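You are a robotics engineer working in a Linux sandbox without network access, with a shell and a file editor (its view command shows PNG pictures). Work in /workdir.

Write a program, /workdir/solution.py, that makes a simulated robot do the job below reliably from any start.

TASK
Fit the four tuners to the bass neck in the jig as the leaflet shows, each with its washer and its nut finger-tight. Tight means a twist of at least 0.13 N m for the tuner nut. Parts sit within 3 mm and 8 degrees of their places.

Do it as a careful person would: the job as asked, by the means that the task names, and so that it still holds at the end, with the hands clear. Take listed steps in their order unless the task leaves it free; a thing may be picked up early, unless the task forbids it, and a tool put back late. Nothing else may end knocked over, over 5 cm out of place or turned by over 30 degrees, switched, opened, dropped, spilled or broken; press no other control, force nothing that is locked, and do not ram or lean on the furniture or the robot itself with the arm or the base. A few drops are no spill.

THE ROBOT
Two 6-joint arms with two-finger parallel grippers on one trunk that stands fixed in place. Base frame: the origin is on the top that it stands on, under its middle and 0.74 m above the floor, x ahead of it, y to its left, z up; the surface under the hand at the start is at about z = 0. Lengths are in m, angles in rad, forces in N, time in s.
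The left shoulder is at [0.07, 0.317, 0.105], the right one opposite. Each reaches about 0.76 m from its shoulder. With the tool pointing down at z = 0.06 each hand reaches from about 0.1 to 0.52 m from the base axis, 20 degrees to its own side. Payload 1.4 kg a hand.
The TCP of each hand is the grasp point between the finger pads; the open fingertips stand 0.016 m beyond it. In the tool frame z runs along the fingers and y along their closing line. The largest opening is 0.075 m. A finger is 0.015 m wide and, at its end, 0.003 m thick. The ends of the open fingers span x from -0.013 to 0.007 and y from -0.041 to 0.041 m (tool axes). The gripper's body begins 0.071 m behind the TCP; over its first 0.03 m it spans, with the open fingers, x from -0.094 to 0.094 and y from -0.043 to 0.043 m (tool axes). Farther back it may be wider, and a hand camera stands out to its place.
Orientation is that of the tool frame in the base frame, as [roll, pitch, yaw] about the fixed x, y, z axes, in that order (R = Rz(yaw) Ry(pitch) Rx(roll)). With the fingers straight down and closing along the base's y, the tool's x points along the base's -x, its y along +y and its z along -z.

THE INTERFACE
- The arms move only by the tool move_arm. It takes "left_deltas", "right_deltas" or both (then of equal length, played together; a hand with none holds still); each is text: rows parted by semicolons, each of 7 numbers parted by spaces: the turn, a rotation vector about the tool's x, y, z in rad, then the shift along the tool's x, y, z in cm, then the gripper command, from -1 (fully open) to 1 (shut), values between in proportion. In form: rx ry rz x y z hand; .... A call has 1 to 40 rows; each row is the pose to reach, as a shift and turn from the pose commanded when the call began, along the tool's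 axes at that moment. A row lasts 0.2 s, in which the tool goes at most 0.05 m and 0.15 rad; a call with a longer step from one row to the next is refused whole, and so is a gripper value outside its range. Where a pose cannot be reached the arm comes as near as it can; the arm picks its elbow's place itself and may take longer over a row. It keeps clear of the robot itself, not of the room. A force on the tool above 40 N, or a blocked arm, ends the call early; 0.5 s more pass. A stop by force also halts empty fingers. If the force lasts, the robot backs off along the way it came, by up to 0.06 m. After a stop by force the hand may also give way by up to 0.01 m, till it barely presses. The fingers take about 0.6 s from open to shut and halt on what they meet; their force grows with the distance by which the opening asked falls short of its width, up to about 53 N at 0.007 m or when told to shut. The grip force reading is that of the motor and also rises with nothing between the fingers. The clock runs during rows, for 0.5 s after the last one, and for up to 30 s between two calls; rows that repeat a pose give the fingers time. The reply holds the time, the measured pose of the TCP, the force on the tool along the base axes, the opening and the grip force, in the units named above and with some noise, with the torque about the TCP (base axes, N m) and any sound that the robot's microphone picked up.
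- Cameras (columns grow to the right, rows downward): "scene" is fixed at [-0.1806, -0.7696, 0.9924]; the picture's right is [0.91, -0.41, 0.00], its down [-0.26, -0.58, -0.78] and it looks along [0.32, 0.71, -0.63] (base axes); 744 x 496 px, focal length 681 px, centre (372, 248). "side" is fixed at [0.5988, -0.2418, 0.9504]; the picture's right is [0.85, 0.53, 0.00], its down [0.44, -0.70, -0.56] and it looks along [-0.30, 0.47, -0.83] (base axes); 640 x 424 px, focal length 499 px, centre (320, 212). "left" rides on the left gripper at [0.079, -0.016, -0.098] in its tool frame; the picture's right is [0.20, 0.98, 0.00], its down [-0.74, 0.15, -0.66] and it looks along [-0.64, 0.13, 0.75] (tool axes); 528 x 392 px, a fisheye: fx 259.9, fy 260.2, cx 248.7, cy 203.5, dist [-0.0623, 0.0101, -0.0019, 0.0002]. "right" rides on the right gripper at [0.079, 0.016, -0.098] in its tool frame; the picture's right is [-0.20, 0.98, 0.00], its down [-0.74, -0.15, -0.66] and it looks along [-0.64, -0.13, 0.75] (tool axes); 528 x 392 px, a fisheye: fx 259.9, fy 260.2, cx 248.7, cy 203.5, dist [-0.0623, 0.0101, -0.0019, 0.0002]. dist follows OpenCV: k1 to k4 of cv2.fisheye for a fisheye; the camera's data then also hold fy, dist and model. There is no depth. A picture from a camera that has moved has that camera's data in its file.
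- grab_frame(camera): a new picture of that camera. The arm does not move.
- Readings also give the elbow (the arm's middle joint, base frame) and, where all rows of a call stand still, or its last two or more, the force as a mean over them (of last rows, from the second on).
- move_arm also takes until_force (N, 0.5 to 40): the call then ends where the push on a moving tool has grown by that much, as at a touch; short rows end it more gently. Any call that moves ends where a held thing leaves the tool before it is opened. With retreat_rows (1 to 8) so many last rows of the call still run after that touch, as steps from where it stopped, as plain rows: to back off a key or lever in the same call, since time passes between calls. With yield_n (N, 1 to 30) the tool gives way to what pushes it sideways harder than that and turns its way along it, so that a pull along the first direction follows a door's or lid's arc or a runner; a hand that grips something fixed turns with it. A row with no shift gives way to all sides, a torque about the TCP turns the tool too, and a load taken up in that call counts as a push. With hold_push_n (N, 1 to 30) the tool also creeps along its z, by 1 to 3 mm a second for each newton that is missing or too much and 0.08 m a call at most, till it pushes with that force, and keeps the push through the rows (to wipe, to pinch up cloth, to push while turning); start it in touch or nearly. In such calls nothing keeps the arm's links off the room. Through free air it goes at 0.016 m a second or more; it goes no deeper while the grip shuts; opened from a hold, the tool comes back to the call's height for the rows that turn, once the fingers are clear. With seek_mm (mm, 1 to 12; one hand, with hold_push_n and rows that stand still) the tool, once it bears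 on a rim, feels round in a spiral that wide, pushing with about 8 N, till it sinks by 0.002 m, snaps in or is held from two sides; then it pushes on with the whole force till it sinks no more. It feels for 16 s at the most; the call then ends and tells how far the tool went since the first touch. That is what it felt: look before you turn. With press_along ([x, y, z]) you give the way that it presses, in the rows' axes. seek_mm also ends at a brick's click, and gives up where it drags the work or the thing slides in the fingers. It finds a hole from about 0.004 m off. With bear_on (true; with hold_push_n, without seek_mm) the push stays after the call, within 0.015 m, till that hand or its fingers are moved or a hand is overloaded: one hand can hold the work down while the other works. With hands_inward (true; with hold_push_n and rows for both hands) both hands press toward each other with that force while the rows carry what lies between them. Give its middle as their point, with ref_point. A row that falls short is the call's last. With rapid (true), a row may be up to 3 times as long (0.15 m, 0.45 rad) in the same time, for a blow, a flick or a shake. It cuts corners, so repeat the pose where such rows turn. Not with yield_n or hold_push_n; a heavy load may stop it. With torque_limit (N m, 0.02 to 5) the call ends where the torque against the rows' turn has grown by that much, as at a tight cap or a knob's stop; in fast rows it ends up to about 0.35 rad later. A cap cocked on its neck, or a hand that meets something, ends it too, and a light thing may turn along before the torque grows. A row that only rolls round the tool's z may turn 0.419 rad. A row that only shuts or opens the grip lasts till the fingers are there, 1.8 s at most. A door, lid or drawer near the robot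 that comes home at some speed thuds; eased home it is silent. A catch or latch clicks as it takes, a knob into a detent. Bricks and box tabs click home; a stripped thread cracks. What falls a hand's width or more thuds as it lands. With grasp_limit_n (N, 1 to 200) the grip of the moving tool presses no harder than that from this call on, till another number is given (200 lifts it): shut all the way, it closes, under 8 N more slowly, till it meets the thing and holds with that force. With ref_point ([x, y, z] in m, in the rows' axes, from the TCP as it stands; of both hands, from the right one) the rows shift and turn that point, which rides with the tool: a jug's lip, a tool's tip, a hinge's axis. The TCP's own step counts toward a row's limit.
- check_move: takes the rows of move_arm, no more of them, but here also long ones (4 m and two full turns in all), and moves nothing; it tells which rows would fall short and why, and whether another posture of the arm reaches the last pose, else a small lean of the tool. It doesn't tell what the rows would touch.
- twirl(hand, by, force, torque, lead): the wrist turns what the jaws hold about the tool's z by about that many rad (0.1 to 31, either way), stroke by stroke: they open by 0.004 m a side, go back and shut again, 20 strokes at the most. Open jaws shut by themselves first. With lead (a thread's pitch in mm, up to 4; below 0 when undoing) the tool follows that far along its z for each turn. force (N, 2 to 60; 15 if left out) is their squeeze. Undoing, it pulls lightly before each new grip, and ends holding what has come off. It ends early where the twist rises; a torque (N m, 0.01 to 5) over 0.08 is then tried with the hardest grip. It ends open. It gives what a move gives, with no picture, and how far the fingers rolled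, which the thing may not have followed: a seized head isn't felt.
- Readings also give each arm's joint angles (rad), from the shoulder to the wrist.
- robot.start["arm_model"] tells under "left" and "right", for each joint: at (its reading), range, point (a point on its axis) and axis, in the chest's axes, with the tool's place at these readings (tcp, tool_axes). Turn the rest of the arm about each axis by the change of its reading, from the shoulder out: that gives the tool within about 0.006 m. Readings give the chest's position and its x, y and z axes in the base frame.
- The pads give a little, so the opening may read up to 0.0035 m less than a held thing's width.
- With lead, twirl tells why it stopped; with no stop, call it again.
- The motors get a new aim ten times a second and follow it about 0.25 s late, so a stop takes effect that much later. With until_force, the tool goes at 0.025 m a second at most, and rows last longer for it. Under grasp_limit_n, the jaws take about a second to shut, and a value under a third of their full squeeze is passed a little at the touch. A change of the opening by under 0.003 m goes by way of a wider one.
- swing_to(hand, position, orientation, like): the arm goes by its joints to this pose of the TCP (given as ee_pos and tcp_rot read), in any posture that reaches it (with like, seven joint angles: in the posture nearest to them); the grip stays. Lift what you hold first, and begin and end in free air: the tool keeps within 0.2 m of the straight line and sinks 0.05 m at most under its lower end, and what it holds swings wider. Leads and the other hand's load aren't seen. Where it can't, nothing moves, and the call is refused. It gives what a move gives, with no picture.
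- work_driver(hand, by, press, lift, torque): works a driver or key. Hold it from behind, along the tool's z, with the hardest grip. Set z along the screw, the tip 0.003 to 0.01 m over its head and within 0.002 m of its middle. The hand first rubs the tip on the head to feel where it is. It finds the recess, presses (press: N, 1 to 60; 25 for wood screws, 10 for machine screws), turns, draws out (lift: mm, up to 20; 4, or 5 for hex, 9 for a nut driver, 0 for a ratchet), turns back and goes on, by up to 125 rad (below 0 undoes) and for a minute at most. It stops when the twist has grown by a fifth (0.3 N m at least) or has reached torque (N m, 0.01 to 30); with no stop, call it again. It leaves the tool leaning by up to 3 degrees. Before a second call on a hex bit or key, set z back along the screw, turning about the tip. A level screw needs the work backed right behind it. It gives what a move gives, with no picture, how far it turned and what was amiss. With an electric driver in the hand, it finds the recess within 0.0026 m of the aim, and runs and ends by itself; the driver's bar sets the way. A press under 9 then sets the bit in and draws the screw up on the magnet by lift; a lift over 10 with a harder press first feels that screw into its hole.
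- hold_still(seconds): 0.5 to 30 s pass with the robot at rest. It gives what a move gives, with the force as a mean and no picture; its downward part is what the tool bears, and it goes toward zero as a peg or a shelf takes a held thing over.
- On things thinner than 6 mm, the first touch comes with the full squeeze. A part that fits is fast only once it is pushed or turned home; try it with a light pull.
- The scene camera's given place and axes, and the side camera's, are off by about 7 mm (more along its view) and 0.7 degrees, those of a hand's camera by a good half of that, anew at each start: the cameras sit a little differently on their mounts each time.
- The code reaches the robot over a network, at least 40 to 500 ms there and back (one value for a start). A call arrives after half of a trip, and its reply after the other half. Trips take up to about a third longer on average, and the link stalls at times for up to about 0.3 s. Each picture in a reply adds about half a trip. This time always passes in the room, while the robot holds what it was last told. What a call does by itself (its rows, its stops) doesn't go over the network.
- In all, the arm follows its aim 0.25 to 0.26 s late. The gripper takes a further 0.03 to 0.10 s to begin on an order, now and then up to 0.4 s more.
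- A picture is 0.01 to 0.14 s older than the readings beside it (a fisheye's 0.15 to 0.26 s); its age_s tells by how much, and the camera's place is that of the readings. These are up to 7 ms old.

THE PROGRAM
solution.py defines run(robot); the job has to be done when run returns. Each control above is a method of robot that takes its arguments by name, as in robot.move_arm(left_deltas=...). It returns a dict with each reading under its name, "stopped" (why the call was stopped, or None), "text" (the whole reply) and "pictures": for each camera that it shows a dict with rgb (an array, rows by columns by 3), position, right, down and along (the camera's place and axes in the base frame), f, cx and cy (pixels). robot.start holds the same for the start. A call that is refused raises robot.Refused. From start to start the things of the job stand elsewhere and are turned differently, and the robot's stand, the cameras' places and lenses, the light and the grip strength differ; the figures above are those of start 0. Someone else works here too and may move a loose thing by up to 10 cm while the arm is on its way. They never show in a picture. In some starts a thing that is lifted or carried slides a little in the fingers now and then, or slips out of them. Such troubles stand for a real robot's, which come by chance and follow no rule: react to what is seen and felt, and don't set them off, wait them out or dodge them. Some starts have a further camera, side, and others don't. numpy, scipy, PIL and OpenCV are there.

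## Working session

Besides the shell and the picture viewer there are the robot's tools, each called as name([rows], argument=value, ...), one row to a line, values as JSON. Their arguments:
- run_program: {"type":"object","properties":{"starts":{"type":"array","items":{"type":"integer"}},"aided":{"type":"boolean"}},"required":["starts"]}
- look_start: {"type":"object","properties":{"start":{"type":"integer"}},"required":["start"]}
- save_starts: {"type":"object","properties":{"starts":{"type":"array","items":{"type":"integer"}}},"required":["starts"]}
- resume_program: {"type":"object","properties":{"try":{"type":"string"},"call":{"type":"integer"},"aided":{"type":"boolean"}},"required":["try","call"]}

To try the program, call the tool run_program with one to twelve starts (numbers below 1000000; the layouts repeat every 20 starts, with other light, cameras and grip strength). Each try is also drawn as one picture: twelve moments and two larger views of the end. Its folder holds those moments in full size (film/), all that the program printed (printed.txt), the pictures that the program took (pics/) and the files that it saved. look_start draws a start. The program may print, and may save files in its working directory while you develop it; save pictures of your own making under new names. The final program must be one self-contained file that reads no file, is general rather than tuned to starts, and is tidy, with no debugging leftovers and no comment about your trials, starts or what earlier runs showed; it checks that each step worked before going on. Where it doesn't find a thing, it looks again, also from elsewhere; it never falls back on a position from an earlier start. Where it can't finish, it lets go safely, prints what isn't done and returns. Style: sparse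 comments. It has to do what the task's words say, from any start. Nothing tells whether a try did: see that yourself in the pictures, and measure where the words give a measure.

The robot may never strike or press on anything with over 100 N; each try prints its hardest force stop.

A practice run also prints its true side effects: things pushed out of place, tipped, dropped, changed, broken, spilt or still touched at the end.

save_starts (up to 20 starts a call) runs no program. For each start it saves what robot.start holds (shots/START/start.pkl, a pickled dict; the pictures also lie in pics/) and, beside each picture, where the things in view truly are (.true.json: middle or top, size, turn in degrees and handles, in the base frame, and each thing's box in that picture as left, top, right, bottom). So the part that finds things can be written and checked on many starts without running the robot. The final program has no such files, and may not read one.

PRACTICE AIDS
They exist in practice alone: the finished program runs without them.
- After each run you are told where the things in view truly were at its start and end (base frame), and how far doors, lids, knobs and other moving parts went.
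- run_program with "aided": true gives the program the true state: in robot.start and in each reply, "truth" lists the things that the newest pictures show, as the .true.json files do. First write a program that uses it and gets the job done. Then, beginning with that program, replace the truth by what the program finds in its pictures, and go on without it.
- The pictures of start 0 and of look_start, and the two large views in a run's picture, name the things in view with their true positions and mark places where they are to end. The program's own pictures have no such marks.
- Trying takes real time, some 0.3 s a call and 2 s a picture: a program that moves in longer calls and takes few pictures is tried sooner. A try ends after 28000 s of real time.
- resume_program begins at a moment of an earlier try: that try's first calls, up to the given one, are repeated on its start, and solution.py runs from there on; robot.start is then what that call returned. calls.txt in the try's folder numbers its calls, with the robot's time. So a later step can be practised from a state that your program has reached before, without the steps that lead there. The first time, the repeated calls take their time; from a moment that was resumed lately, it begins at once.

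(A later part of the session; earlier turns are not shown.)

run_program(starts=[60,61,62,63,65,66,68,69,71,72,78,84])

```text
start 60: the program ran to its end; ended at 1514 s after 528 calls; force stops 0; side effects: none; picture: runs/025_start60/film.png
truly, at the start (base frame, m): bass neck middle [0.471, 0.268, 0.016], turned -91.0 degrees; bass tuner middle [0.435, 0.572, 0.027], turned -88.0 degrees; tuner washer middle [0.337, 0.273, 0.016], turned 92.0 degrees; bass tuner middle [0.161, 0.475, 0.027], turned -73.0 degrees; tuner washer middle [0.339, 0.233, 0.016], turned 92.0 degrees; bass tuner middle [0.346, 0.419, 0.027], turned -96.0 degrees; tuner washer middle [0.34, 0.193, 0.016], turned 92.0 degrees; bass tuner middle [0.37, 0.346, 0.027], turned -95.0 degrees; tuner washer middle [0.341, 0.154, 0.016], turned 92.0 degrees; tuner nut middle [0.336, 0.541, 0.004], turned 142.0 degrees; tuner nut middle [0.338, 0.053, 0.004], turned 32.0 degrees; tuner nut middle [0.244, 0.331, 0.014], turned 160.0 degrees; tuner nut middle [0.284, 0.179, 0.009], turned -145.0 degrees; thumb nut middle [0.297, -0.304, 0.067], turned -90.0 degrees; scrap tray middle [0.392, -0.195, 0.016], turned -90.0 degrees; tube cage middle [0.297, -0.43, 0.123], turned -90.0 degrees
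truly, at the end (base frame, m): bass neck middle [0.258, 0.216, 0.04], turned -90.0 degrees; bass tuner middle [0.301, 0.003, 0.039], turned -92.0 degrees; tuner washer middle [0.234, 0.046, 0.039], turned 32.0 degrees; bass tuner middle [0.213, 0.052, 0.039], turned 90.0 degrees; tuner washer middle [0.282, 0.068, 0.039], turned 96.0 degrees; bass tuner middle [0.213, -0.006, 0.039], turned 89.0 degrees; tuner washer middle [0.233, -0.012, 0.039], turned 48.0 degrees; bass tuner middle [0.301, 0.062, 0.039], turned -92.0 degrees; tuner washer middle [0.282, 0.01, 0.039], turned 56.0 degrees; tuner nut middle [0.233, 0.046, 0.043], turned 64.0 degrees; tuner nut middle [0.281, 0.01, 0.043], turned 49.0 degrees; tuner nut middle [0.281, 0.068, 0.043], turned 77.0 degrees; tuner nut middle [0.233, -0.012, 0.043], turned 129.0 degrees; thumb nut middle [0.297, -0.304, 0.067], turned -90.0 degrees; tube cage middle [0.297, -0.43, 0.123], turned -90.0 degrees; blown tube middle [0.247, -0.205, 0.052], turned -90.0 degrees

start 61: the program ran to its end; ended at 1007 s after 503 calls; force stops 0; side effects: none; picture: runs/025_start61/film.png
truly, at the start (base frame, m): bass neck middle [0.483, 0.046, 0.016], turned -90.0 degrees; bass tuner middle [0.38, 0.342, 0.027], turned 8.0 degrees; tuner washer middle [0.335, 0.106, 0.016], turned 86.0 degrees; bass tuner middle [0.357, 0.253, 0.027], turned -95.0 degrees; tuner washer middle [0.333, 0.067, 0.016], turned 86.0 degrees; bass tuner middle [0.385, 0.169, 0.027], turned -89.0 degrees; tuner washer middle [0.33, 0.027, 0.016], turned 86.0 degrees; bass tuner middle [0.265, 0.308, 0.027], turned 105.0 degrees; tuner washer middle [0.328, -0.013, 0.016], turned 86.0 degrees; tuner nut middle [0.363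, -0.133, 0.004], turned 28.0 degrees; tuner nut middle [0.282, 0.094, 0.01], turned -1.0 degrees; tuner nut middle [0.276, 0.144, 0.014], turned 148.0 degrees; tuner nut middle [0.179, 0.039, 0.004], turned -105.0 degrees; scrap tray middle [0.392, -0.395, 0.016], turned -90.0 degrees; blown tube middle [0.247, -0.405, 0.052], turned -90.0 degrees; tube rest middle [0.247, -0.405, 0.01], turned -90.0 degrees
truly, at the end (base frame, m): bass neck middle [0.483, 0.046, 0.016], turned -90.0 degrees; bass tuner middle [0.38, 0.342, 0.027], turned 8.0 degrees; tuner washer middle [0.335, 0.106, 0.016], turned 86.0 degrees; bass tuner middle [0.357, 0.253, 0.027], turned -95.0 degrees; tuner washer middle [0.333, 0.067, 0.016], turned 86.0 degrees; bass tuner middle [0.385, 0.169, 0.027], turned -89.0 degrees; tuner washer middle [0.33, 0.027, 0.016], turned 86.0 degrees; bass tuner middle [0.265, 0.308, 0.027], turned 105.0 degrees; tuner washer middle [0.328, -0.013, 0.016], turned 86.0 degrees; tuner nut middle [0.363, -0.133, 0.004], turned 28.0 degrees; tuner nut middle [0.282, 0.094, 0.01], turned -1.0 degrees; tuner nut middle [0.276, 0.144, 0.014], turned 148.0 degrees; tuner nut middle [0.179, 0.039, 0.004], turned -105.0 degrees; blown tube middle [0.247, -0.405, 0.052], turned -90.0 degrees; scrap tray middle [0.392, -0.395, 0.016], turned -90.0 degrees; tube rest middle [0.247, -0.405, 0.01], turned -90.0 degrees

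start 62: the program ran to its end; ended at 1634 s after 573 calls; force stops 0; side effects: none; picture: runs/025_start62/film.png
truly, at the start (base frame, m): bass neck middle [0.469, 0.037, 0.016], turned -91.0 degrees; bass tuner middle [0.157, 0.224, 0.027], turned 80.0 degrees; tuner washer middle [0.338, 0.089, 0.016], turned 94.0 degrees; bass tuner middle [0.365, 0.287, 0.027], turned -113.0 degrees; tuner washer middle [0.341, 0.049, 0.016], turned 94.0 degrees; bass tuner middle [0.411, 0.384, 0.027], turned 50.0 degrees; tuner washer middle [0.343, 0.009, 0.016], turned 94.0 degrees; bass tuner middle [0.34, 0.192, 0.027], turned 140.0 degrees; tuner washer middle [0.346, -0.031, 0.016], turned 94.0 degrees; tuner nut middle [0.371, -0.088, 0.004], turned -52.0 degrees; tuner nut middle [0.378, -0.146, 0.004], turned 105.0 degrees; tuner nut middle [0.29, 0.007, 0.004], turned -113.0 degrees; tuner nut middle [0.247, -0.051, 0.014], turned -167.0 degrees; scrap tray middle [0.392, -0.395, 0.016], turned -90.0 degrees; blown tube middle [0.247, -0.405, 0.052], turned -90.0 degrees; tube rest middle [0.247, -0.405, 0.01], turned -90.0 degrees
truly, at the end (base frame, m): bass neck middle [0.258, 0.016, 0.04], turned -90.0 degrees; bass tuner middle [0.213, -0.206, 0.039], turned 88.0 degrees; tuner washer middle [0.233, -0.154, 0.039], turned 81.0 degrees; bass tuner middle [0.301, -0.139, 0.039], turned -92.0 degrees; tuner washer middle [0.281, -0.132, 0.039], turned -4.0 degrees; bass tuner middle [0.301, -0.196, 0.039], turned -92.0 degrees; tuner washer middle [0.233, -0.212, 0.039], turned 54.0 degrees; bass tuner middle [0.213, -0.148, 0.039], turned 88.0 degrees; tuner washer middle [0.281, -0.19, 0.039], turned 72.0 degrees; tuner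 nut middle [0.233, -0.212, 0.043], turned 144.0 degrees; tuner nut middle [0.281, -0.19, 0.043], turned 97.0 degrees; tuner nut middle [0.233, -0.154, 0.043], turned -132.0 degrees; tuner nut middle [0.281, -0.132, 0.043], turned 170.0 degrees; blown tube middle [0.247, -0.405, 0.052], turned -90.0 degrees; scrap tray middle [0.392, -0.395, 0.016], turned -90.0 degrees; tube rest middle [0.247, -0.405, 0.01], turned -90.0 degrees

start 63: the program ran to its end; ended at 1745 s after 614 calls; force stops 0; side effects: none; picture: runs/025_start63/film.png
truly, at the start (base frame, m): bass neck middle [0.471, 0.014, 0.016], turned -89.0 degrees; bass tuner middle [0.197, 0.366, 0.027], turned 38.0 degrees; tuner washer middle [0.338, 0.075, 0.016], turned 90.0 degrees; bass tuner middle [0.366, 0.262, 0.027], turned -71.0 degrees; tuner washer middle [0.338, 0.035, 0.016], turned 90.0 degrees; bass tuner middle [0.344, 0.376, 0.027], turned 154.0 degrees; tuner washer middle [0.338, -0.005, 0.016], turned 90.0 degrees; bass tuner middle [0.365, 0.137, 0.027], turned -90.0 degrees; tuner washer middle [0.338, -0.045, 0.016], turned 90.0 degrees; tuner nut middle [0.287, 0.115, 0.01], turned 82.0 degrees; tuner nut middle [0.372, -0.099, 0.004], turned -121.0 degrees; tuner nut middle [0.285, 0.004, 0.009], turned 35.0 degrees; tuner nut middle [0.358, 0.187, 0.004], turned -63.0 degrees; scrap tray middle [0.392, -0.395, 0.016], turned -90.0 degrees; blown tube middle [0.247, -0.405, 0.052], turned -90.0 degrees; tube rest middle [0.247, -0.405, 0.01], turned -90.0 degrees
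truly, at the end (base frame, m): bass neck middle [0.258, 0.016, 0.04], turned -90.0 degrees; bass tuner middle [0.213, -0.148, 0.039], turned 88.0 degrees; tuner washer middle [0.233, -0.155, 0.039], turned 149.0 degrees; bass tuner middle [0.301, -0.139, 0.039], turned -92.0 degrees; tuner washer middle [0.281, -0.132, 0.039], turned 77.0 degrees; bass tuner middle [0.213, -0.206, 0.039], turned 89.0 degrees; tuner washer middle [0.233, -0.212, 0.039], turned 54.0 degrees; bass tuner middle [0.301, -0.197, 0.039], turned -92.0 degrees; tuner washer middle [0.282, -0.19, 0.039], turned 78.0 degrees; tuner nut middle [0.281, -0.132, 0.043], turned 94.0 degrees; tuner nut middle [0.281, -0.19, 0.043], turned -145.0 degrees; tuner nut middle [0.233, -0.212, 0.043], turned -94.0 degrees; tuner nut middle [0.233, -0.154, 0.043], turned 168.0 degrees; blown tube middle [0.247, -0.405, 0.052], turned -90.0 degrees; scrap tray middle [0.392, -0.395, 0.016], turned -90.0 degrees; tube rest middle [0.247, -0.405, 0.01], turned -90.0 degrees

start 65: the program ran to its end; ended at 1593 s after 766 calls; force stops 0; side effects: none; picture: runs/025_start65/film.png
truly, at the start (base frame, m): bass neck middle [0.478, 0.0, 0.016], turned -90.0 degrees; bass tuner middle [0.398, 0.365, 0.027], turned -123.0 degrees; tuner washer middle [0.334, 0.079, 0.016], turned 94.0 degrees; bass tuner middle [0.361, 0.244, 0.027], turned 90.0 degrees; tuner washer middle [0.337, 0.039, 0.016], turned 94.0 degrees; bass tuner middle [0.282, 0.32, 0.027], turned -136.0 degrees; tuner washer middle [0.34, -0.001, 0.016], turned 94.0 degrees; bass tuner middle [0.368, 0.142, 0.027], turned -89.0 degrees; tuner washer middle [0.343, -0.04, 0.016], turned 94.0 degrees; tuner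 nut middle [0.366, -0.113, 0.004], turned -74.0 degrees; tuner nut middle [0.295, 0.044, 0.004], turned 52.0 degrees; tuner nut middle [0.391, 0.048, 0.012], turned 161.0 degrees; tuner nut middle [0.309, 0.197, 0.004], turned 85.0 degrees; scrap tray middle [0.392, -0.395, 0.016], turned -90.0 degrees; blown tube middle [0.247, -0.405, 0.052], turned -90.0 degrees; tube rest middle [0.247, -0.405, 0.01], turned -90.0 degrees
truly, at the end (base frame, m): bass neck middle [0.478, 0.0, 0.016], turned -90.0 degrees; bass tuner middle [0.213, -0.206, 0.039], turned 89.0 degrees; tuner washer middle [0.334, 0.079, 0.016], turned 94.0 degrees; bass tuner middle [0.105, 0.052, 0.016], turned -159.0 degrees; tuner washer middle [0.337, 0.039, 0.016], turned 94.0 degrees; bass tuner middle [0.213, -0.148, 0.039], turned 91.0 degrees; tuner washer middle [0.34, -0.001, 0.016], turned 94.0 degrees; bass tuner middle [0.301, -0.137, 0.039], turned -89.0 degrees; tuner washer middle [0.343, -0.04, 0.016], turned 94.0 degrees; tuner nut middle [0.366, -0.113, 0.004], turned -74.0 degrees; tuner nut middle [0.295, 0.044, 0.004], turned 52.0 degrees; tuner nut middle [0.391, 0.048, 0.012], turned 161.0 degrees; tuner nut middle [0.309, 0.197, 0.004], turned 85.0 degrees; blown tube middle [0.247, -0.405, 0.052], turned -90.0 degrees; scrap tray middle [0.392, -0.395, 0.016], turned -90.0 degrees; tube rest middle [0.247, -0.405, 0.01], turned -90.0 degrees

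start 66: the program ran to its end; ended at 2235 s after 713 calls; force stops 0; side effects: none; picture: runs/025_start66/film.png
truly, at the start (base frame, m): bass neck middle [0.466, -0.013, 0.016], turned -91.0 degrees; bass tuner middle [0.4, 0.358, 0.027], turned 87.0 degrees; tuner washer middle [0.342, 0.008, 0.016], turned 90.0 degrees; bass tuner middle [0.349, 0.296, 0.027], turned 83.0 degrees; tuner washer middle [0.342, -0.032, 0.016], turned 90.0 degrees; bass tuner middle [0.354, 0.215, 0.027], turned -112.0 degrees; tuner washer middle [0.342, -0.072, 0.016], turned 90.0 degrees; bass tuner middle [0.349, 0.128, 0.027], turned -96.0 degrees; tuner washer middle [0.342, -0.112, 0.016], turned 90.0 degrees; tuner nut middle [0.285, -0.081, 0.009], turned 94.0 degrees; tuner nut middle [0.246, -0.084, 0.014], turned -7.0 degrees; tuner nut middle [0.254, 0.128, 0.014], turned 138.0 degrees; tuner nut middle [0.194, -0.064, 0.004], turned 41.0 degrees; scrap tray middle [0.392, -0.395, 0.016], turned -90.0 degrees; blown tube middle [0.247, -0.405, 0.052], turned -90.0 degrees; tube rest middle [0.247, -0.405, 0.01], turned -90.0 degrees
truly, at the end (base frame, m): bass neck middle [0.256, 0.015, 0.04], turned -90.0 degrees; bass tuner middle [0.213, -0.206, 0.039], turned 89.0 degrees; tuner washer middle [0.233, -0.155, 0.039], turned 77.0 degrees; bass tuner middle [0.301, -0.197, 0.039], turned -91.0 degrees; tuner washer middle [0.28, -0.132, 0.039], turned 82.0 degrees; bass tuner middle [0.213, -0.148, 0.039], turned 88.0 degrees; tuner washer middle [0.232, -0.212, 0.039], turned 76.0 degrees; bass tuner middle [0.301, -0.139, 0.039], turned -91.0 degrees; tuner washer middle [0.28, -0.19, 0.039], turned 80.0 degrees; tuner nut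 middle [0.233, -0.212, 0.043], turned 94.0 degrees; tuner nut middle [0.281, -0.132, 0.043], turned -145.0 degrees; tuner nut middle [0.233, -0.154, 0.043], turned 34.0 degrees; tuner nut middle [0.281, -0.19, 0.043], turned -85.0 degrees; blown tube middle [0.247, -0.405, 0.052], turned -90.0 degrees; scrap tray middle [0.392, -0.395, 0.016], turned -90.0 degrees; tube rest middle [0.247, -0.405, 0.01], turned -90.0 degrees

start 68: the program ran to its end; ended at 1948 s after 609 calls; force stops 0; side effects: none; picture: runs/025_start68/film.png
truly, at the start (base frame, m): bass neck middle [0.458, -0.018, 0.016], turned -90.0 degrees; bass tuner middle [0.353, 0.315, 0.027], turned -85.0 degrees; tuner washer middle [0.338, 0.125, 0.016], turned 90.0 degrees; bass tuner middle [0.499, 0.428, 0.027], turned -120.0 degrees; tuner washer middle [0.338, 0.085, 0.016], turned 90.0 degrees; bass tuner middle [0.18, 0.359, 0.027], turned 3.0 degrees; tuner washer middle [0.338, 0.045, 0.016], turned 90.0 degrees; bass tuner middle [0.363, 0.185, 0.027], turned -95.0 degrees; tuner washer middle [0.338, 0.005, 0.016], turned 90.0 degrees; tuner nut middle [0.384, 0.237, 0.004], turned -6.0 degrees; tuner nut middle [0.294, 0.163, 0.004], turned 96.0 degrees; tuner nut middle [0.291, 0.061, 0.004], turned -159.0 degrees; tuner nut middle [0.25, 0.098, 0.014], turned -117.0 degrees; scrap tray middle [0.392, -0.345, 0.016], turned -90.0 degrees; blown tube middle [0.247, -0.355, 0.052], turned -90.0 degrees; thumb nut middle [0.297, -0.454, 0.067], turned -90.0 degrees
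truly, at the end (base frame, m): bass neck middle [0.257, 0.065, 0.04], turned -90.0 degrees; bass tuner middle [0.213, -0.156, 0.039], turned 89.0 degrees; tuner washer middle [0.233, -0.105, 0.039], turned -168.0 degrees; bass tuner middle [0.213, -0.098, 0.039], turned 89.0 degrees; tuner washer middle [0.281, -0.082, 0.039], turned 101.0 degrees; bass tuner middle [0.301, -0.147, 0.039], turned -91.0 degrees; tuner washer middle [0.233, -0.162, 0.039], turned 100.0 degrees; bass tuner middle [0.301, -0.089, 0.039], turned -92.0 degrees; tuner washer middle [0.281, -0.14, 0.039], turned 76.0 degrees; tuner nut middle [0.233, -0.104, 0.043], turned -147.0 degrees; tuner nut middle [0.281, -0.14, 0.043], turned -70.0 degrees; tuner nut middle [0.281, -0.082, 0.043], turned -135.0 degrees; tuner nut middle [0.233, -0.162, 0.043], turned -143.0 degrees; blown tube middle [0.247, -0.355, 0.052], turned -90.0 degrees; thumb nut middle [0.297, -0.454, 0.067], turned -90.0 degrees; scrap tray middle [0.392, -0.345, 0.016], turned -90.0 degrees

start 69: the program ran to its end; ended at 1611 s after 583 calls; force stops 0; side effects: none; picture: runs/025_start69/film.png
truly, at the start (base frame, m): bass neck middle [0.466, 0.034, 0.016], turned -91.0 degrees; bass tuner middle [0.314, 0.317, 0.027], turned -90.0 degrees; tuner washer middle [0.342, 0.055, 0.016], turned 90.0 degrees; bass tuner middle [0.442, 0.374, 0.027], turned -104.0 degrees; tuner washer middle [0.342, 0.015, 0.016], turned 90.0 degrees; bass tuner middle [0.367, 0.238, 0.027], turned -144.0 degrees; tuner washer middle [0.341, -0.025, 0.016], turned 90.0 degrees; bass tuner middle [0.364, 0.127, 0.027], turned -100.0 degrees; tuner washer middle [0.341, -0.065, 0.016], turned 90.0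 degrees; tuner nut middle [0.373, -0.124, 0.004], turned 93.0 degrees; tuner nut middle [0.271, 0.205, 0.014], turned -86.0 degrees; tuner nut middle [0.241, 0.081, 0.014], turned -96.0 degrees; tuner nut middle [0.283, -0.046, 0.009], turned -1.0 degrees; scrap tray middle [0.392, -0.395, 0.016], turned -90.0 degrees; blown tube middle [0.247, -0.405, 0.052], turned -90.0 degrees; tube rest middle [0.247, -0.405, 0.01], turned -90.0 degrees
truly, at the end (base frame, m): bass neck middle [0.257, 0.015, 0.04], turned -90.0 degrees; bass tuner middle [0.301, -0.139, 0.039], turned -92.0 degrees; tuner washer middle [0.233, -0.154, 0.039], turned 10.0 degrees; bass tuner middle [0.301, -0.197, 0.039], turned -92.0 degrees; tuner washer middle [0.281, -0.132, 0.039], turned 46.0 degrees; bass tuner middle [0.213, -0.148, 0.039], turned 88.0 degrees; tuner washer middle [0.233, -0.212, 0.039], turned 76.0 degrees; bass tuner middle [0.213, -0.206, 0.039], turned 89.0 degrees; tuner washer middle [0.281, -0.19, 0.039], turned 91.0 degrees; tuner nut middle [0.281, -0.19, 0.043], turned 35.0 degrees; tuner nut middle [0.233, -0.154, 0.043], turned 147.0 degrees; tuner nut middle [0.281, -0.132, 0.043], turned -128.0 degrees; tuner nut middle [0.233, -0.212, 0.043], turned -22.0 degrees; blown tube middle [0.247, -0.405, 0.052], turned -90.0 degrees; scrap tray middle [0.392, -0.395, 0.016], turned -90.0 degrees; tube rest middle [0.247, -0.405, 0.01], turned -90.0 degrees

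start 71: the program ran to its end; ended at 1758 s after 574 calls; force stops 0; side effects: none; picture: runs/025_start71/film.png
truly, at the start (base frame, m): bass neck middle [0.475, 0.055, 0.016], turned -90.0 degrees; bass tuner middle [0.229, 0.365, 0.027], turned -106.0 degrees; tuner washer middle [0.314, 0.078, 0.016], turned 91.0 degrees; bass tuner middle [0.351, 0.329, 0.027], turned -137.0 degrees; tuner washer middle [0.315, 0.038, 0.016], turned 91.0 degrees; bass tuner middle [0.347, 0.201, 0.027], turned -90.0 degrees; tuner washer middle [0.316, -0.002, 0.016], turned 91.0 degrees; bass tuner middle [0.351, 0.144, 0.027], turned -91.0 degrees; tuner washer middle [0.317, -0.042, 0.016], turned 91.0 degrees; tuner nut middle [0.328, -0.147, 0.004], turned 29.0 degrees; tuner nut middle [0.26, 0.073, 0.014], turned -16.0 degrees; tuner nut middle [0.256, -0.029, 0.014], turned -17.0 degrees; tuner nut middle [0.241, 0.015, 0.014], turned 50.0 degrees; scrap tray middle [0.392, -0.395, 0.016], turned -90.0 degrees; blown tube middle [0.247, -0.405, 0.052], turned -90.0 degrees; tube rest middle [0.247, -0.405, 0.01], turned -90.0 degrees
truly, at the end (base frame, m): bass neck middle [0.257, 0.016, 0.04], turned -90.0 degrees; bass tuner middle [0.301, -0.196, 0.039], turned -92.0 degrees; tuner washer middle [0.233, -0.154, 0.039], turned 168.0 degrees; bass tuner middle [0.301, -0.139, 0.039], turned -92.0 degrees; tuner washer middle [0.281, -0.132, 0.039], turned 120.0 degrees; bass tuner middle [0.213, -0.148, 0.039], turned 88.0 degrees; tuner washer middle [0.233, -0.212, 0.039], turned 57.0 degrees; bass tuner middle [0.213, -0.206, 0.039], turned 88.0 degrees; tuner washer middle [0.28, -0.19, 0.039], turned 76.0 degrees; tuner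 nut middle [0.281, -0.19, 0.043], turned 33.0 degrees; tuner nut middle [0.233, -0.154, 0.043], turned -21.0 degrees; tuner nut middle [0.233, -0.212, 0.043], turned -147.0 degrees; tuner nut middle [0.281, -0.132, 0.043], turned -27.0 degrees; blown tube middle [0.247, -0.405, 0.052], turned -90.0 degrees; scrap tray middle [0.392, -0.395, 0.016], turned -90.0 degrees; tube rest middle [0.247, -0.405, 0.01], turned -90.0 degrees

start 72: the program ran to its end; ended at 1812 s after 608 calls; force stops 0; side effects: none; picture: runs/025_start72/film.png
truly, at the start (base frame, m): bass neck middle [0.476, -0.021, 0.016], turned -90.0 degrees; bass tuner middle [0.42, 0.375, 0.027], turned -36.0 degrees; tuner washer middle [0.348, -0.033, 0.016], turned 80.0 degrees; bass tuner middle [0.16, 0.21, 0.027], turned -168.0 degrees; tuner washer middle [0.341, -0.073, 0.016], turned 80.0 degrees; bass tuner middle [0.364, 0.269, 0.027], turned 10.0 degrees; tuner washer middle [0.334, -0.112, 0.016], turned 80.0 degrees; bass tuner middle [0.371, 0.095, 0.027], turned -63.0 degrees; tuner washer middle [0.327, -0.151, 0.016], turned 80.0 degrees; tuner nut middle [0.182, 0.113, 0.004], turned -65.0 degrees; tuner nut middle [0.316, 0.389, 0.004], turned 28.0 degrees; tuner nut middle [0.401, -0.025, 0.012], turned 149.0 degrees; tuner nut middle [0.205, -0.044, 0.004], turned -79.0 degrees; scrap tray middle [0.392, -0.395, 0.016], turned -90.0 degrees; blown tube middle [0.247, -0.405, 0.052], turned -90.0 degrees; tube rest middle [0.247, -0.405, 0.01], turned -90.0 degrees
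truly, at the end (base frame, m): bass neck middle [0.256, 0.015, 0.04], turned -90.0 degrees; bass tuner middle [0.301, -0.196, 0.039], turned -91.0 degrees; tuner washer middle [0.233, -0.155, 0.039], turned 75.0 degrees; bass tuner middle [0.213, -0.206, 0.039], turned 89.0 degrees; tuner washer middle [0.281, -0.132, 0.039], turned 79.0 degrees; bass tuner middle [0.301, -0.139, 0.039], turned -92.0 degrees; tuner washer middle [0.233, -0.212, 0.039], turned 66.0 degrees; bass tuner middle [0.213, -0.148, 0.039], turned 88.0 degrees; tuner washer middle [0.281, -0.19, 0.039], turned 87.0 degrees; tuner nut middle [0.281, -0.132, 0.043], turned -147.0 degrees; tuner nut middle [0.233, -0.154, 0.043], turned -74.0 degrees; tuner nut middle [0.233, -0.212, 0.043], turned 94.0 degrees; tuner nut middle [0.281, -0.19, 0.043], turned -146.0 degrees; blown tube middle [0.247, -0.405, 0.052], turned -90.0 degrees; scrap tray middle [0.392, -0.395, 0.016], turned -90.0 degrees; tube rest middle [0.247, -0.405, 0.01], turned -90.0 degrees

start 78: the program ran to its end; ended at 1610 s after 552 calls; force stops 0; side effects: none; picture: runs/025_start78/film.png
truly, at the start (base frame, m): bass neck middle [0.467, 0.016, 0.016], turned -90.0 degrees; bass tuner middle [0.365, 0.299, 0.027], turned -90.0 degrees; tuner washer middle [0.32, 0.101, 0.016], turned 93.0 degrees; bass tuner middle [0.364, 0.187, 0.027], turned -101.0 degrees; tuner washer middle [0.322, 0.061, 0.016], turned 93.0 degrees; bass tuner middle [0.414, 0.385, 0.027], turned -5.0 degrees; tuner washer middle [0.324, 0.021, 0.016], turned 93.0 degrees; bass tuner middle [0.188, 0.362, 0.027], turned -160.0 degrees; tuner washer middle [0.326, -0.019, 0.016], turned 93.0 degrees; tuner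 nut middle [0.262, 0.197, 0.014], turned -89.0 degrees; tuner nut middle [0.298, 0.367, 0.004], turned 11.0 degrees; tuner nut middle [0.196, -0.032, 0.004], turned 10.0 degrees; tuner nut middle [0.184, 0.16, 0.004], turned 73.0 degrees; scrap tray middle [0.392, -0.395, 0.016], turned -90.0 degrees; blown tube middle [0.247, -0.405, 0.052], turned -90.0 degrees; tube rest middle [0.247, -0.405, 0.01], turned -90.0 degrees
truly, at the end (base frame, m): bass neck middle [0.258, 0.016, 0.04], turned -90.0 degrees; bass tuner middle [0.213, -0.148, 0.039], turned 88.0 degrees; tuner washer middle [0.233, -0.154, 0.039], turned -176.0 degrees; bass tuner middle [0.213, -0.206, 0.039], turned 88.0 degrees; tuner washer middle [0.281, -0.132, 0.039], turned 149.0 degrees; bass tuner middle [0.301, -0.196, 0.039], turned -92.0 degrees; tuner washer middle [0.233, -0.212, 0.039], turned 104.0 degrees; bass tuner middle [0.301, -0.139, 0.039], turned -92.0 degrees; tuner washer middle [0.281, -0.19, 0.039], turned 63.0 degrees; tuner nut middle [0.233, -0.212, 0.043], turned 152.0 degrees; tuner nut middle [0.233, -0.154, 0.043], turned -130.0 degrees; tuner nut middle [0.281, -0.19, 0.043], turned -87.0 degrees; tuner nut middle [0.281, -0.132, 0.043], turned -88.0 degrees; blown tube middle [0.247, -0.405, 0.052], turned -90.0 degrees; scrap tray middle [0.392, -0.395, 0.016], turned -90.0 degrees; tube rest middle [0.247, -0.405, 0.01], turned -90.0 degrees

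start 84: the program ran to its end; ended at 1851 s after 718 calls; force stops 0; side effects: none; picture: runs/025_start84/film.png
truly, at the start (base frame, m): bass neck middle [0.374, 0.028, 0.016], turned -90.0 degrees; bass tuner middle [0.293, 0.413, 0.027], turned 12.0 degrees; tuner washer middle [0.224, 0.115, 0.016], turned 96.0 degrees; bass tuner middle [0.265, 0.318, 0.027], turned -56.0 degrees; tuner washer middle [0.228, 0.076, 0.016], turned 96.0 degrees; bass tuner middle [0.249, 0.249, 0.027], turned -91.0 degrees; tuner washer middle [0.233, 0.036, 0.016], turned 96.0 degrees; bass tuner middle [0.252, 0.19, 0.027], turned -102.0 degrees; tuner washer middle [0.237, -0.004, 0.016], turned 96.0 degrees; tuner nut middle [0.293, -0.02, 0.008], turned 6.0 degrees; tuner nut middle [0.148, 0.202, 0.014], turned 137.0 degrees; tuner nut middle [0.171, 0.083, 0.014], turned -68.0 degrees; tuner nut middle [0.159, -0.028, 0.014], turned -171.0 degrees; scrap tray middle [0.292, -0.345, 0.016], turned -90.0 degrees; bass neck leaflet middle [0.541, 0.069, 0.133], turned -90.0 degrees; blown tube middle [0.147, -0.355, 0.052], turned -90.0 degrees
truly, at the end (base frame, m): bass neck middle [0.156, 0.066, 0.04], turned -90.0 degrees; bass tuner middle [0.113, -0.156, 0.039], turned 90.0 degrees; tuner washer middle [0.133, -0.104, 0.039], turned -169.0 degrees; bass tuner middle [0.113, -0.097, 0.039], turned 88.0 degrees; tuner washer middle [0.18, -0.083, 0.039], turned 92.0 degrees; bass tuner middle [0.201, -0.088, 0.039], turned -91.0 degrees; tuner washer middle [0.133, -0.162, 0.039], turned 139.0 degrees; bass tuner middle [0.201, -0.146, 0.039], turned -91.0 degrees; tuner washer middle [0.181, -0.14, 0.039], turned 91.0 degrees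; tuner nut middle [0.181, -0.082, 0.043], turned -56.0 degrees; tuner nut middle [0.133, -0.104, 0.043], turned 121.0 degrees; tuner nut middle [0.181, -0.14, 0.043], turned -119.0 degrees; tuner nut middle [0.133, -0.162, 0.043], turned 155.0 degrees; scrap tray middle [0.292, -0.345, 0.016], turned -90.0 degrees; blown tube middle [0.147, -0.355, 0.052], turned -90.0 degrees; thumb nut middle [0.197, -0.454, 0.067], turned -90.0 degrees
```

```bash
cd /workdir; for s in 61 65 66 68 84; do echo "=== $s"; grep -E "Trouble|Not done|All four|Traceback|rake |seek " runs/025_start$s/log.txt | cut -c1-260 | head -40; done
```

```text
=== 61
[26 50] Trouble: the jig is not to be seen.
[51 102] Trouble: the jig is not to be seen.
[76 154] Trouble: the jig is not to be seen.
[101 204] Trouble: the jig is not to be seen.
[126 254] Trouble: the jig is not to be seen.
[151 303] Trouble: the jig is not to be seen.
[176 352] Trouble: the jig is not to be seen.
[201 403] Trouble: the jig is not to be seen.
[226 452] Trouble: the jig is not to be seen.
[251 500] Trouble: the jig is not to be seen.
[276 549] Trouble: the jig is not to be seen.
[301 600] Trouble: the jig is not to be seen.
[326 649] Trouble: the jig is not to be seen.
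[351 698] Trouble: the jig is not to be seen.
[376 747] Trouble: the jig is not to be seen.
[401 797] Trouble: the jig is not to be seen.
[426 849] Trouble: the jig is not to be seen.
[451 899] Trouble: the jig is not to be seen.
[476 949] Trouble: the jig is not to be seen.
[501 999] Trouble: the jig is not to be seen.
[503 1007] Not done: 4 tuners to seat, 1 neck to fit, 4 washers to put on, 4 nuts to tighten.
=== 65
[84 196] Trouble: the right arm stopped: stopped in row 9 (right hand): the held thing left the tool; the commanded pose is now the measured one.
[86 198] seek [196.7  80.1 113. ]
[126 284] Trouble: a tuner is no longer where it was.
[131 297] Trouble: a tuner is no longer where it was.
[133 301] seek [552.3 -94.6  27. ]
[139 314] seek [102.8  67.2  27. ]
[190 433] Trouble: a tuner is no longer where it was.
[192 437] seek [162.3 109.8  27. ]
[233 535] Trouble: the left arm stopped: stopped in row 14 (left hand): the held thing left the tool; the commanded pose is now the measured one.
[236 540] seek [233.6 137.8  56.1]
[338 757] Trouble: a tuner sits oddly in the fingers.
[419 925] Trouble: a tuner is no longer where it was.
[421 929] Trouble: no tuner can be picked up.
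[423 937] seek [72.2 37.  27. ]
[425 946] Trouble: the left arm stopped: out of reach.
[426 947] seek [551.9 -95.6  27. ]
[461 1014] Trouble: no tuner can be picked up.
[489 1065] Trouble: no tuner can be picked up.
[517 1114] Trouble: no tuner can be picked up.
[549 1178] Trouble: a tuner is no longer where it was.
[551 1182] seek [ 558.3 -100.2   27. ]
[583 1243] Trouble: no tuner can be picked up.
[611 1294] Trouble: no tuner can be picked up.
[639 1345] Trouble: no tuner can be picked up.
[667 1395] Trouble: no tuner can be picked up.
[668 1401] seek [76.3 34.5 27. ]
[669 1406] Trouble: the left arm stopped: out of reach.
[699 1461] Trouble: no tuner can be picked up.
[731 1525] Trouble: a tuner is no longer where it was.
[733 1529] seek [561.  -94.9  27. ]
[766 1593] Not done: 1 tuners to seat, 1 neck to fit, 4 washers to put on, 4 nuts to tighten.
=== 66
[33 78] rake LeaningNut right 18.65 [279.4 -77.1   8.5] [16.6 11.2  0. ] [17, 17, 11, 11, 11, 11, 8, 3, 3, 3]
[41 103] seek [279.4 -77.1   8.5]
[147 394] Trouble: the left arm stopped: stopped in row 11 (left hand): the held thing left the tool; the commanded pose is now the measured one.
[150 398] seek [322.5 167.4  85.6]
[199 518] rake Nut right 15.92 [284.1 -75.1   3.5] [ 9.8 10.   0. ] [17, 14, 11, 11, 11, 4, 3, 3]
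[206 542] seek [284.1 -75.1   3.5]
[213 561] rake Nut right 14.96 [285.1 -73.8   3.5] [ 9.8 10.   0. ] [14, 14, 11, 11, 11, 3, 3, 3]
[220 586] seek [285.1 -73.8   3.5]
[234 633] Trouble: the fingers missed a nut.
[237 638] seek [287.1 -72.7   3.5]
[245 666] rake Nut right 14.09 [282.2 -75.9   3.5] [13.2  4.6  0. ] [11, 11, 11, 11, 11, 8, 3, 3]
[252 687] seek [282.2 -75.9   3.5]
[259 707] rake Nut right 15.93 [283.7 -76.    3.5] [11.7  7.7  0. ] [17, 11, 11, 11, 11, 8, 3, 3]
[266 729] seek [283.7 -76.    3.5]
[273 750] rake Nut right 16.46 [285.9 -75.6   3.5] [ 9.3 10.5  0. ] [17, 17, 14, 11, 4, 4, 3, 3]
[280 774] seek [285.9 -75.6   3.5]
[287 792] rake Nut right 11.11 [285.9 -75.6   3.5] [7.6 2.5 0. ] [11, 11, 11, 11, 3, 3]
[294 813] seek [285.9 -75.6   3.5]
[301 834] rake Nut right 16.32 [286.4 -75.8   3.5] [ 9.2 10.5  0. ] [17, 17, 14, 11, 4, 4, 3, 3]
[308 860] seek [286.4 -75.8   3.5]
[713 2235] All four tuners are fitted.
=== 68
[341 892] Trouble: a nut has not gone down its post.
[609 1947] All four tuners are fitted.
=== 84
[33 64] rake LeaningNut left 15.69 [286.8 -19.    8. ] [ -6.3 -25.2   0. ] [9, 9, 9, 9, 9, 9, 9, 9, 3, 3, 3, 3]
[40 82] seek [286.8 -19.    8. ]
[142 333] Trouble: a tuner is no longer where it was.
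[144 336] seek [300.4 393.5  27. ]
[718 1851] All four tuners are fitted.
```

```bash
cd /workdir; wc -l src/*; cat src/e_bench.py
```

```text
  164 src/a_geo.py
  280 src/b_view.py
  167 src/b_wparts.py
  106 src/c_estimate.py
  183 src/d_arm.py
  221 src/e_bench.py
  324 src/f_hands.py
  522 src/g_job.py
 1967 total
# ---------------------------------------------------------------- the bench

SOLIDS = {'jig': [prism(JIG_HEAD, 0, 16), prism(JIG_BAR, 0, 10), prism(CRADLE, 0, 42)],
          'board': [prism(BOARD, 0, 8)] + [prism(polygon(6.5, 8) + (s * u, v), 8, 20 if s > 0 else 16)
                                             for u, v in PEGS for s in (1, -1)],
          'neck': [prism(HEAD, 0, 14), prism([(-21, 80), (21, 80), (28, 454), (-28, 454)], 0, 31)]}


CELL = .004


def footprint(solid):
    return cv2.convexHull(solid[:, :2].astype(np.float32))


def inside(solid, p, margin=0.):
    return cv2.pointPolygonTest(footprint(solid), (float(p[0]), float(p[1])), True) > -margin


def cells(points):
    return (np.asarray(points)[..., 1::-1] - (AREA[2], AREA[0])) / CELL


class Bench:
    """The robot's two arms and what they have seen."""

    def __init__(self, robot):
        self.robot, self.estimate = robot, Estimate()
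        self.arms = self.right, self.left = Arm(self, 'right'), Arm(self, 'left')
        self.parts, self.ground, self.neck_on = [], False, False
        self.hints, self.glints, self.surveys, self.searched, self.fickle = [], [], 0, None, 0

    def call(self, name, **arguments):
        try:
            reply = getattr(self.robot, name)(**arguments)
        except self.robot.Refused as refusal:
            raise Trouble(f'a move was refused: {refusal}') from None
        for arm in self.arms:
            arm.note(reply)
            if arm.part:
                arm.part.T = arm.tool @ arm.hold
        return reply

    def whim(self):
        """A little chance in each choice, so that what went wrong is not tried the same way again."""
        return self.fickle * self.estimate.random.random()

    def picture(self, arm):
        return arm.take(self.robot.grab_frame(camera=arm.name)['pictures'][arm.name])

    def look(self, arm, view=None, seed=None):
        view = (view or self.picture(arm)).without(arm.solids())
        masked = view.without(self.solids())
        before = arm.tool  # log
        view.agreed = self.estimate.update(arm, masked, seed=seed)
        if not view.agreed and 'jig' in masked.missed and seed is None:
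            seed, score = search([view], 'jig', .012)
            if score > .35:
                view.agreed = self.estimate.update(arm, masked, seed=seed)
        view.T, view.missed = masked.T, masked.missed
        log('look', arm.name, view.agreed, view.missed or '', mm(gap(arm.tool, before)))
        return view

    def fixtures(self, names=tuple(SOLIDS)):
        return [at(self.estimate.pose(name), solid * MM) for name in names for solid in SOLIDS[name]
                if self.estimate.marks[name].origin is not None]

    def feet(self):
        return [arm.foot * [1, 1, 0] + prism(box(-40, 36, -102, 102), 0, 8) * MM for arm in self.arms]

    def floors(self, p, kind):
        """The heights at which a part of this kind may lie near p."""
        jig, board = self.fixtures(['jig']), self.fixtures(['board'])
        if kind is Washer and any(inside(peg, p, .004) for peg in board[1::2]):
            return [WASHER_SEAT]
        if kind is Tuner:
            return [0] + [solid[:, 2].max() for solid in jig[:1] if inside(solid, p, .03)]
        grounds = jig[:2] + board[:1] + self.fixtures(['neck'])[:self.neck_on]
        if kind.stuck:
            return [0] * any(inside(solid, p, .025) or kind is UprightNut for solid in self.fixtures())
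        under = max((solid[:, 2].max() for solid in grounds if inside(solid, p, -.005)), default=0)
        return {max(solid[:, 2].max(), under) for solid in grounds if inside(solid, p, .008)} | {under}

    def chart(self, views):
        """Maps how far each place lies inside ground that is neither table nor a known thing."""
        for view in views:
            table, known = view.plan(view.table, AREA, 0, CELL)
            self.ground = self.ground | ((table > .5) & known)
        ground = self.ground.astype(np.uint8)
        for solid in self.fixtures() + self.feet():
            cv2.fillConvexPoly(ground, cv2.convexHull(cells(solid).round().astype(np.int32)), 1)
        ground = cv2.morphologyEx(ground, cv2.MORPH_CLOSE, cv2.getStructuringElement(cv2.MORPH_ELLIPSE, (11, 11)))
        ground[[0, -1]] = ground[:, [0, -1]] = 0
        self.strange = CELL * (cv2.distanceTransform(1 - ground, cv2.DIST_L2, 5)
                               - cv2.distanceTransform(ground, cv2.DIST_L2, 5))

    def strangeness(self, points):
        return sample(self.strange, np.clip(cells(points), 0, np.array(self.strange.shape[::-1]) - 1)).ravel()

    def solids(self, skip=None):
        return [solid for part in self.parts if part is not skip for solid in part.solids()]

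    def admit(self, views, spot, kinds, least=0):
        """Adds the part that lies at a spot, if there is one."""
        solids = self.solids()
        if any(inside(solid, spot, .004) for solid in solids):
            return None
        views = [view.without(solids) for view in nearest(views, spot, 3)]
        found = [recognise(views, spot, kind, z) for kind in kinds for z in self.floors(spot, kind) if views]
        for part in sorted(filter(None, found), key=lambda part: -part.merit):
            taken = solids + self.fixtures(['neck', 'board'] if part.kind is Tuner else ['neck'])[self.neck_on:]
            if part.merit > least and not any(inside(a, b.mean(0)) for a in taken for b in part.solids()):
                self.parts.append(part)
                return part

    def discover(self, views):
        """Brings the list of parts up to date, and notes the glints that stay unexplained."""
        self.chart(views)
        views = [view.without(self.fixtures(['neck'])[1:]) for view in views]
        self.parts = [part for part in self.parts if part.post is not None or not vanished(views, part)]
        spots = [p for p in glints(views) if self.strangeness(p[None]) < -.008
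                 and not any(inside(foot, p, .012) for foot in self.feet())]
        for u, v in PEGS:
            self.admit(views, at(self.estimate.pose('board'), np.array([u, v, 15]) * MM), [Washer])
        for kinds, least in (([Tuner], 16), ([Tuner], 0), ([Washer, Nut, LeaningNut], 0)):
            for spot in spots:
                self.admit(views, spot, kinds, least)
        known = self.solids() + self.fixtures(['neck']) + self.fixtures(['jig'])[:1]
        self.glints = sorted((p for p in spots if not any(inside(solid, p, .008) for solid in known)),
                             key=lambda p: not any(inside(solid, p, .02) for solid in self.fixtures()))

    def lose(self, part):
        self.parts.remove(part)
        self.hints.append(part.middle)
        self.searched = None

    def other(self, arm):
        return self.left if arm is self.right else self.right

    def rise(self, arm, p, heading, level=.2):
        """Moves a hand to a place high over everything."""
        arm.anchor()
        start = arm.tool
        arm.follow([arm.leaned(raised(start, max(0, min(level, p[2]) - start[2, 3])))], [arm.leaned(down(p, heading))])

    def park(self, arm):
        p = np.r_[arm.foot[:2] + np.minimum(arm.home[:2], (.27, 1)), .2]
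        if norm(arm.tool[:3, 3] - p) > .03:
            self.rise(arm, p, 0)

    def find_jig(self, arm, places):
        """Looks from one place after another until the arm's camera is fitted to the jig."""
        for x, y in places:
            p = np.array([x, y, .17])
            self.rise(arm, p, arm.outward(p) / 2)
            view = self.picture(arm)
            self.estimate.update(arm, view, fingers=True)
            T, score = search([view.without(arm.solids())], 'jig', .012)
            log(arm.name, 'jig', T[:2, 3] / MM, round(score, 2))
            if score < .35:
                continue
            if self.estimate.marks['jig'].origin is None:
                self.estimate.place('jig', T, jig_shape(), [1e-5] * 6)
            view = self.look(arm, view, seed=T)
            if 'jig' in view.agreed:
                return view
        raise Trouble('the jig is not to be seen')

    def tour(self, arm, places):
        """Pictures from places over the jig; each survey takes them a little elsewhere."""
        arm.opening = .004
        aside, views = .025 * self.surveys % .07 * np.array([np.cos(2 * self.surveys), np.sin(2 * self.surveys), 0]), []
        for u, v, heading in places:
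            p = at(self.estimate.pose('jig'), (u, v, .16)) + aside
            p[0] = max(p[0], arm.foot[0] + .14)
            self.rise(arm, p, heading * DEG)
            views.append(self.look(arm))
        return views

    def locate(self, views):
        """Finds the neck and the peg board, unless their places are known."""
        for name, z, shape in (('neck', .02, neck_shape(True)), ('board', .008, board_shape())):
            if self.estimate.marks[name].shape is None:
                guess, reaches = search(views, name, z)[0], (10, 8, 6, 4, 3, 2, 2)
                T, agreement = fit(views, shape, guess, (.006, .006, 1e-5, 1e-5, 1e-5, .04), reaches)
                spread = .004, .004, 1e-5, 1e-5, 1e-5, .02
                log(name, T[:2, 3] / MM, round(agreement, 2))
                if agreement < .45 and name == 'neck':
                    T, agreement = best(fit(views, shape, raised(guess, z), (.01, .01, .01, .06, .15, .04), reaches)
                                        for z in (.01, .025, .04, .055))
                    spread = .002, .002, .002, .01, .02, .01
                    log(name, 'raised', T[:3, 3] / MM, round(agreement, 2))
                if agreement > .45:
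                    self.estimate.place(name, T, shape, spread)

    def survey(self):
        """Both hands look over the whole bench."""
        marks, first = self.estimate.marks, self.ground is False
        self.park(self.left)
        if first:
            self.find_jig(self.right, [(.26, -.1), (.26, 0), (.2, -.2), (.33, -.15)])
        marks['board'].shape = None
        if not self.neck_on:
            marks['neck'].shape = None
        self.locate(self.tour(self.right, [(0, 0, 0), (.12, .02, 0), (.06, .13, 20)]))
        views = self.tour(self.right, [(-.05, .13, 0), (.1, .11, 10), (.13, -.01, 0), (0, -.03, 0)])
        self.park(self.right)
        if first:
            places = at(self.estimate.pose('jig'), [(0, .12, 0), (.03, .07, 0), (-.04, .1, 0)])
            self.find_jig(self.left, places[:, :2])
        views += self.tour(self.left, [(.08, .22, -20), (-.06, .3, 0), (.09, .37, 0), (-.05, .47, 0), (.12, .5, 0)])
        self.locate(views)
        self.surveys += 1
        if marks['neck'].shape is None or marks['board'].origin is None:
            raise Trouble('the neck or the peg board is not to be seen')
        self.discover(views)

    def wake(self):
        for arm in self.arms:
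            self.estimate.update(arm, arm.take(self.robot.start['pictures'][arm.name]), fingers=True)
            arm.follow([arm.leaned(raised(arm.tool, .21 - arm.tool[2, 3]))])
```

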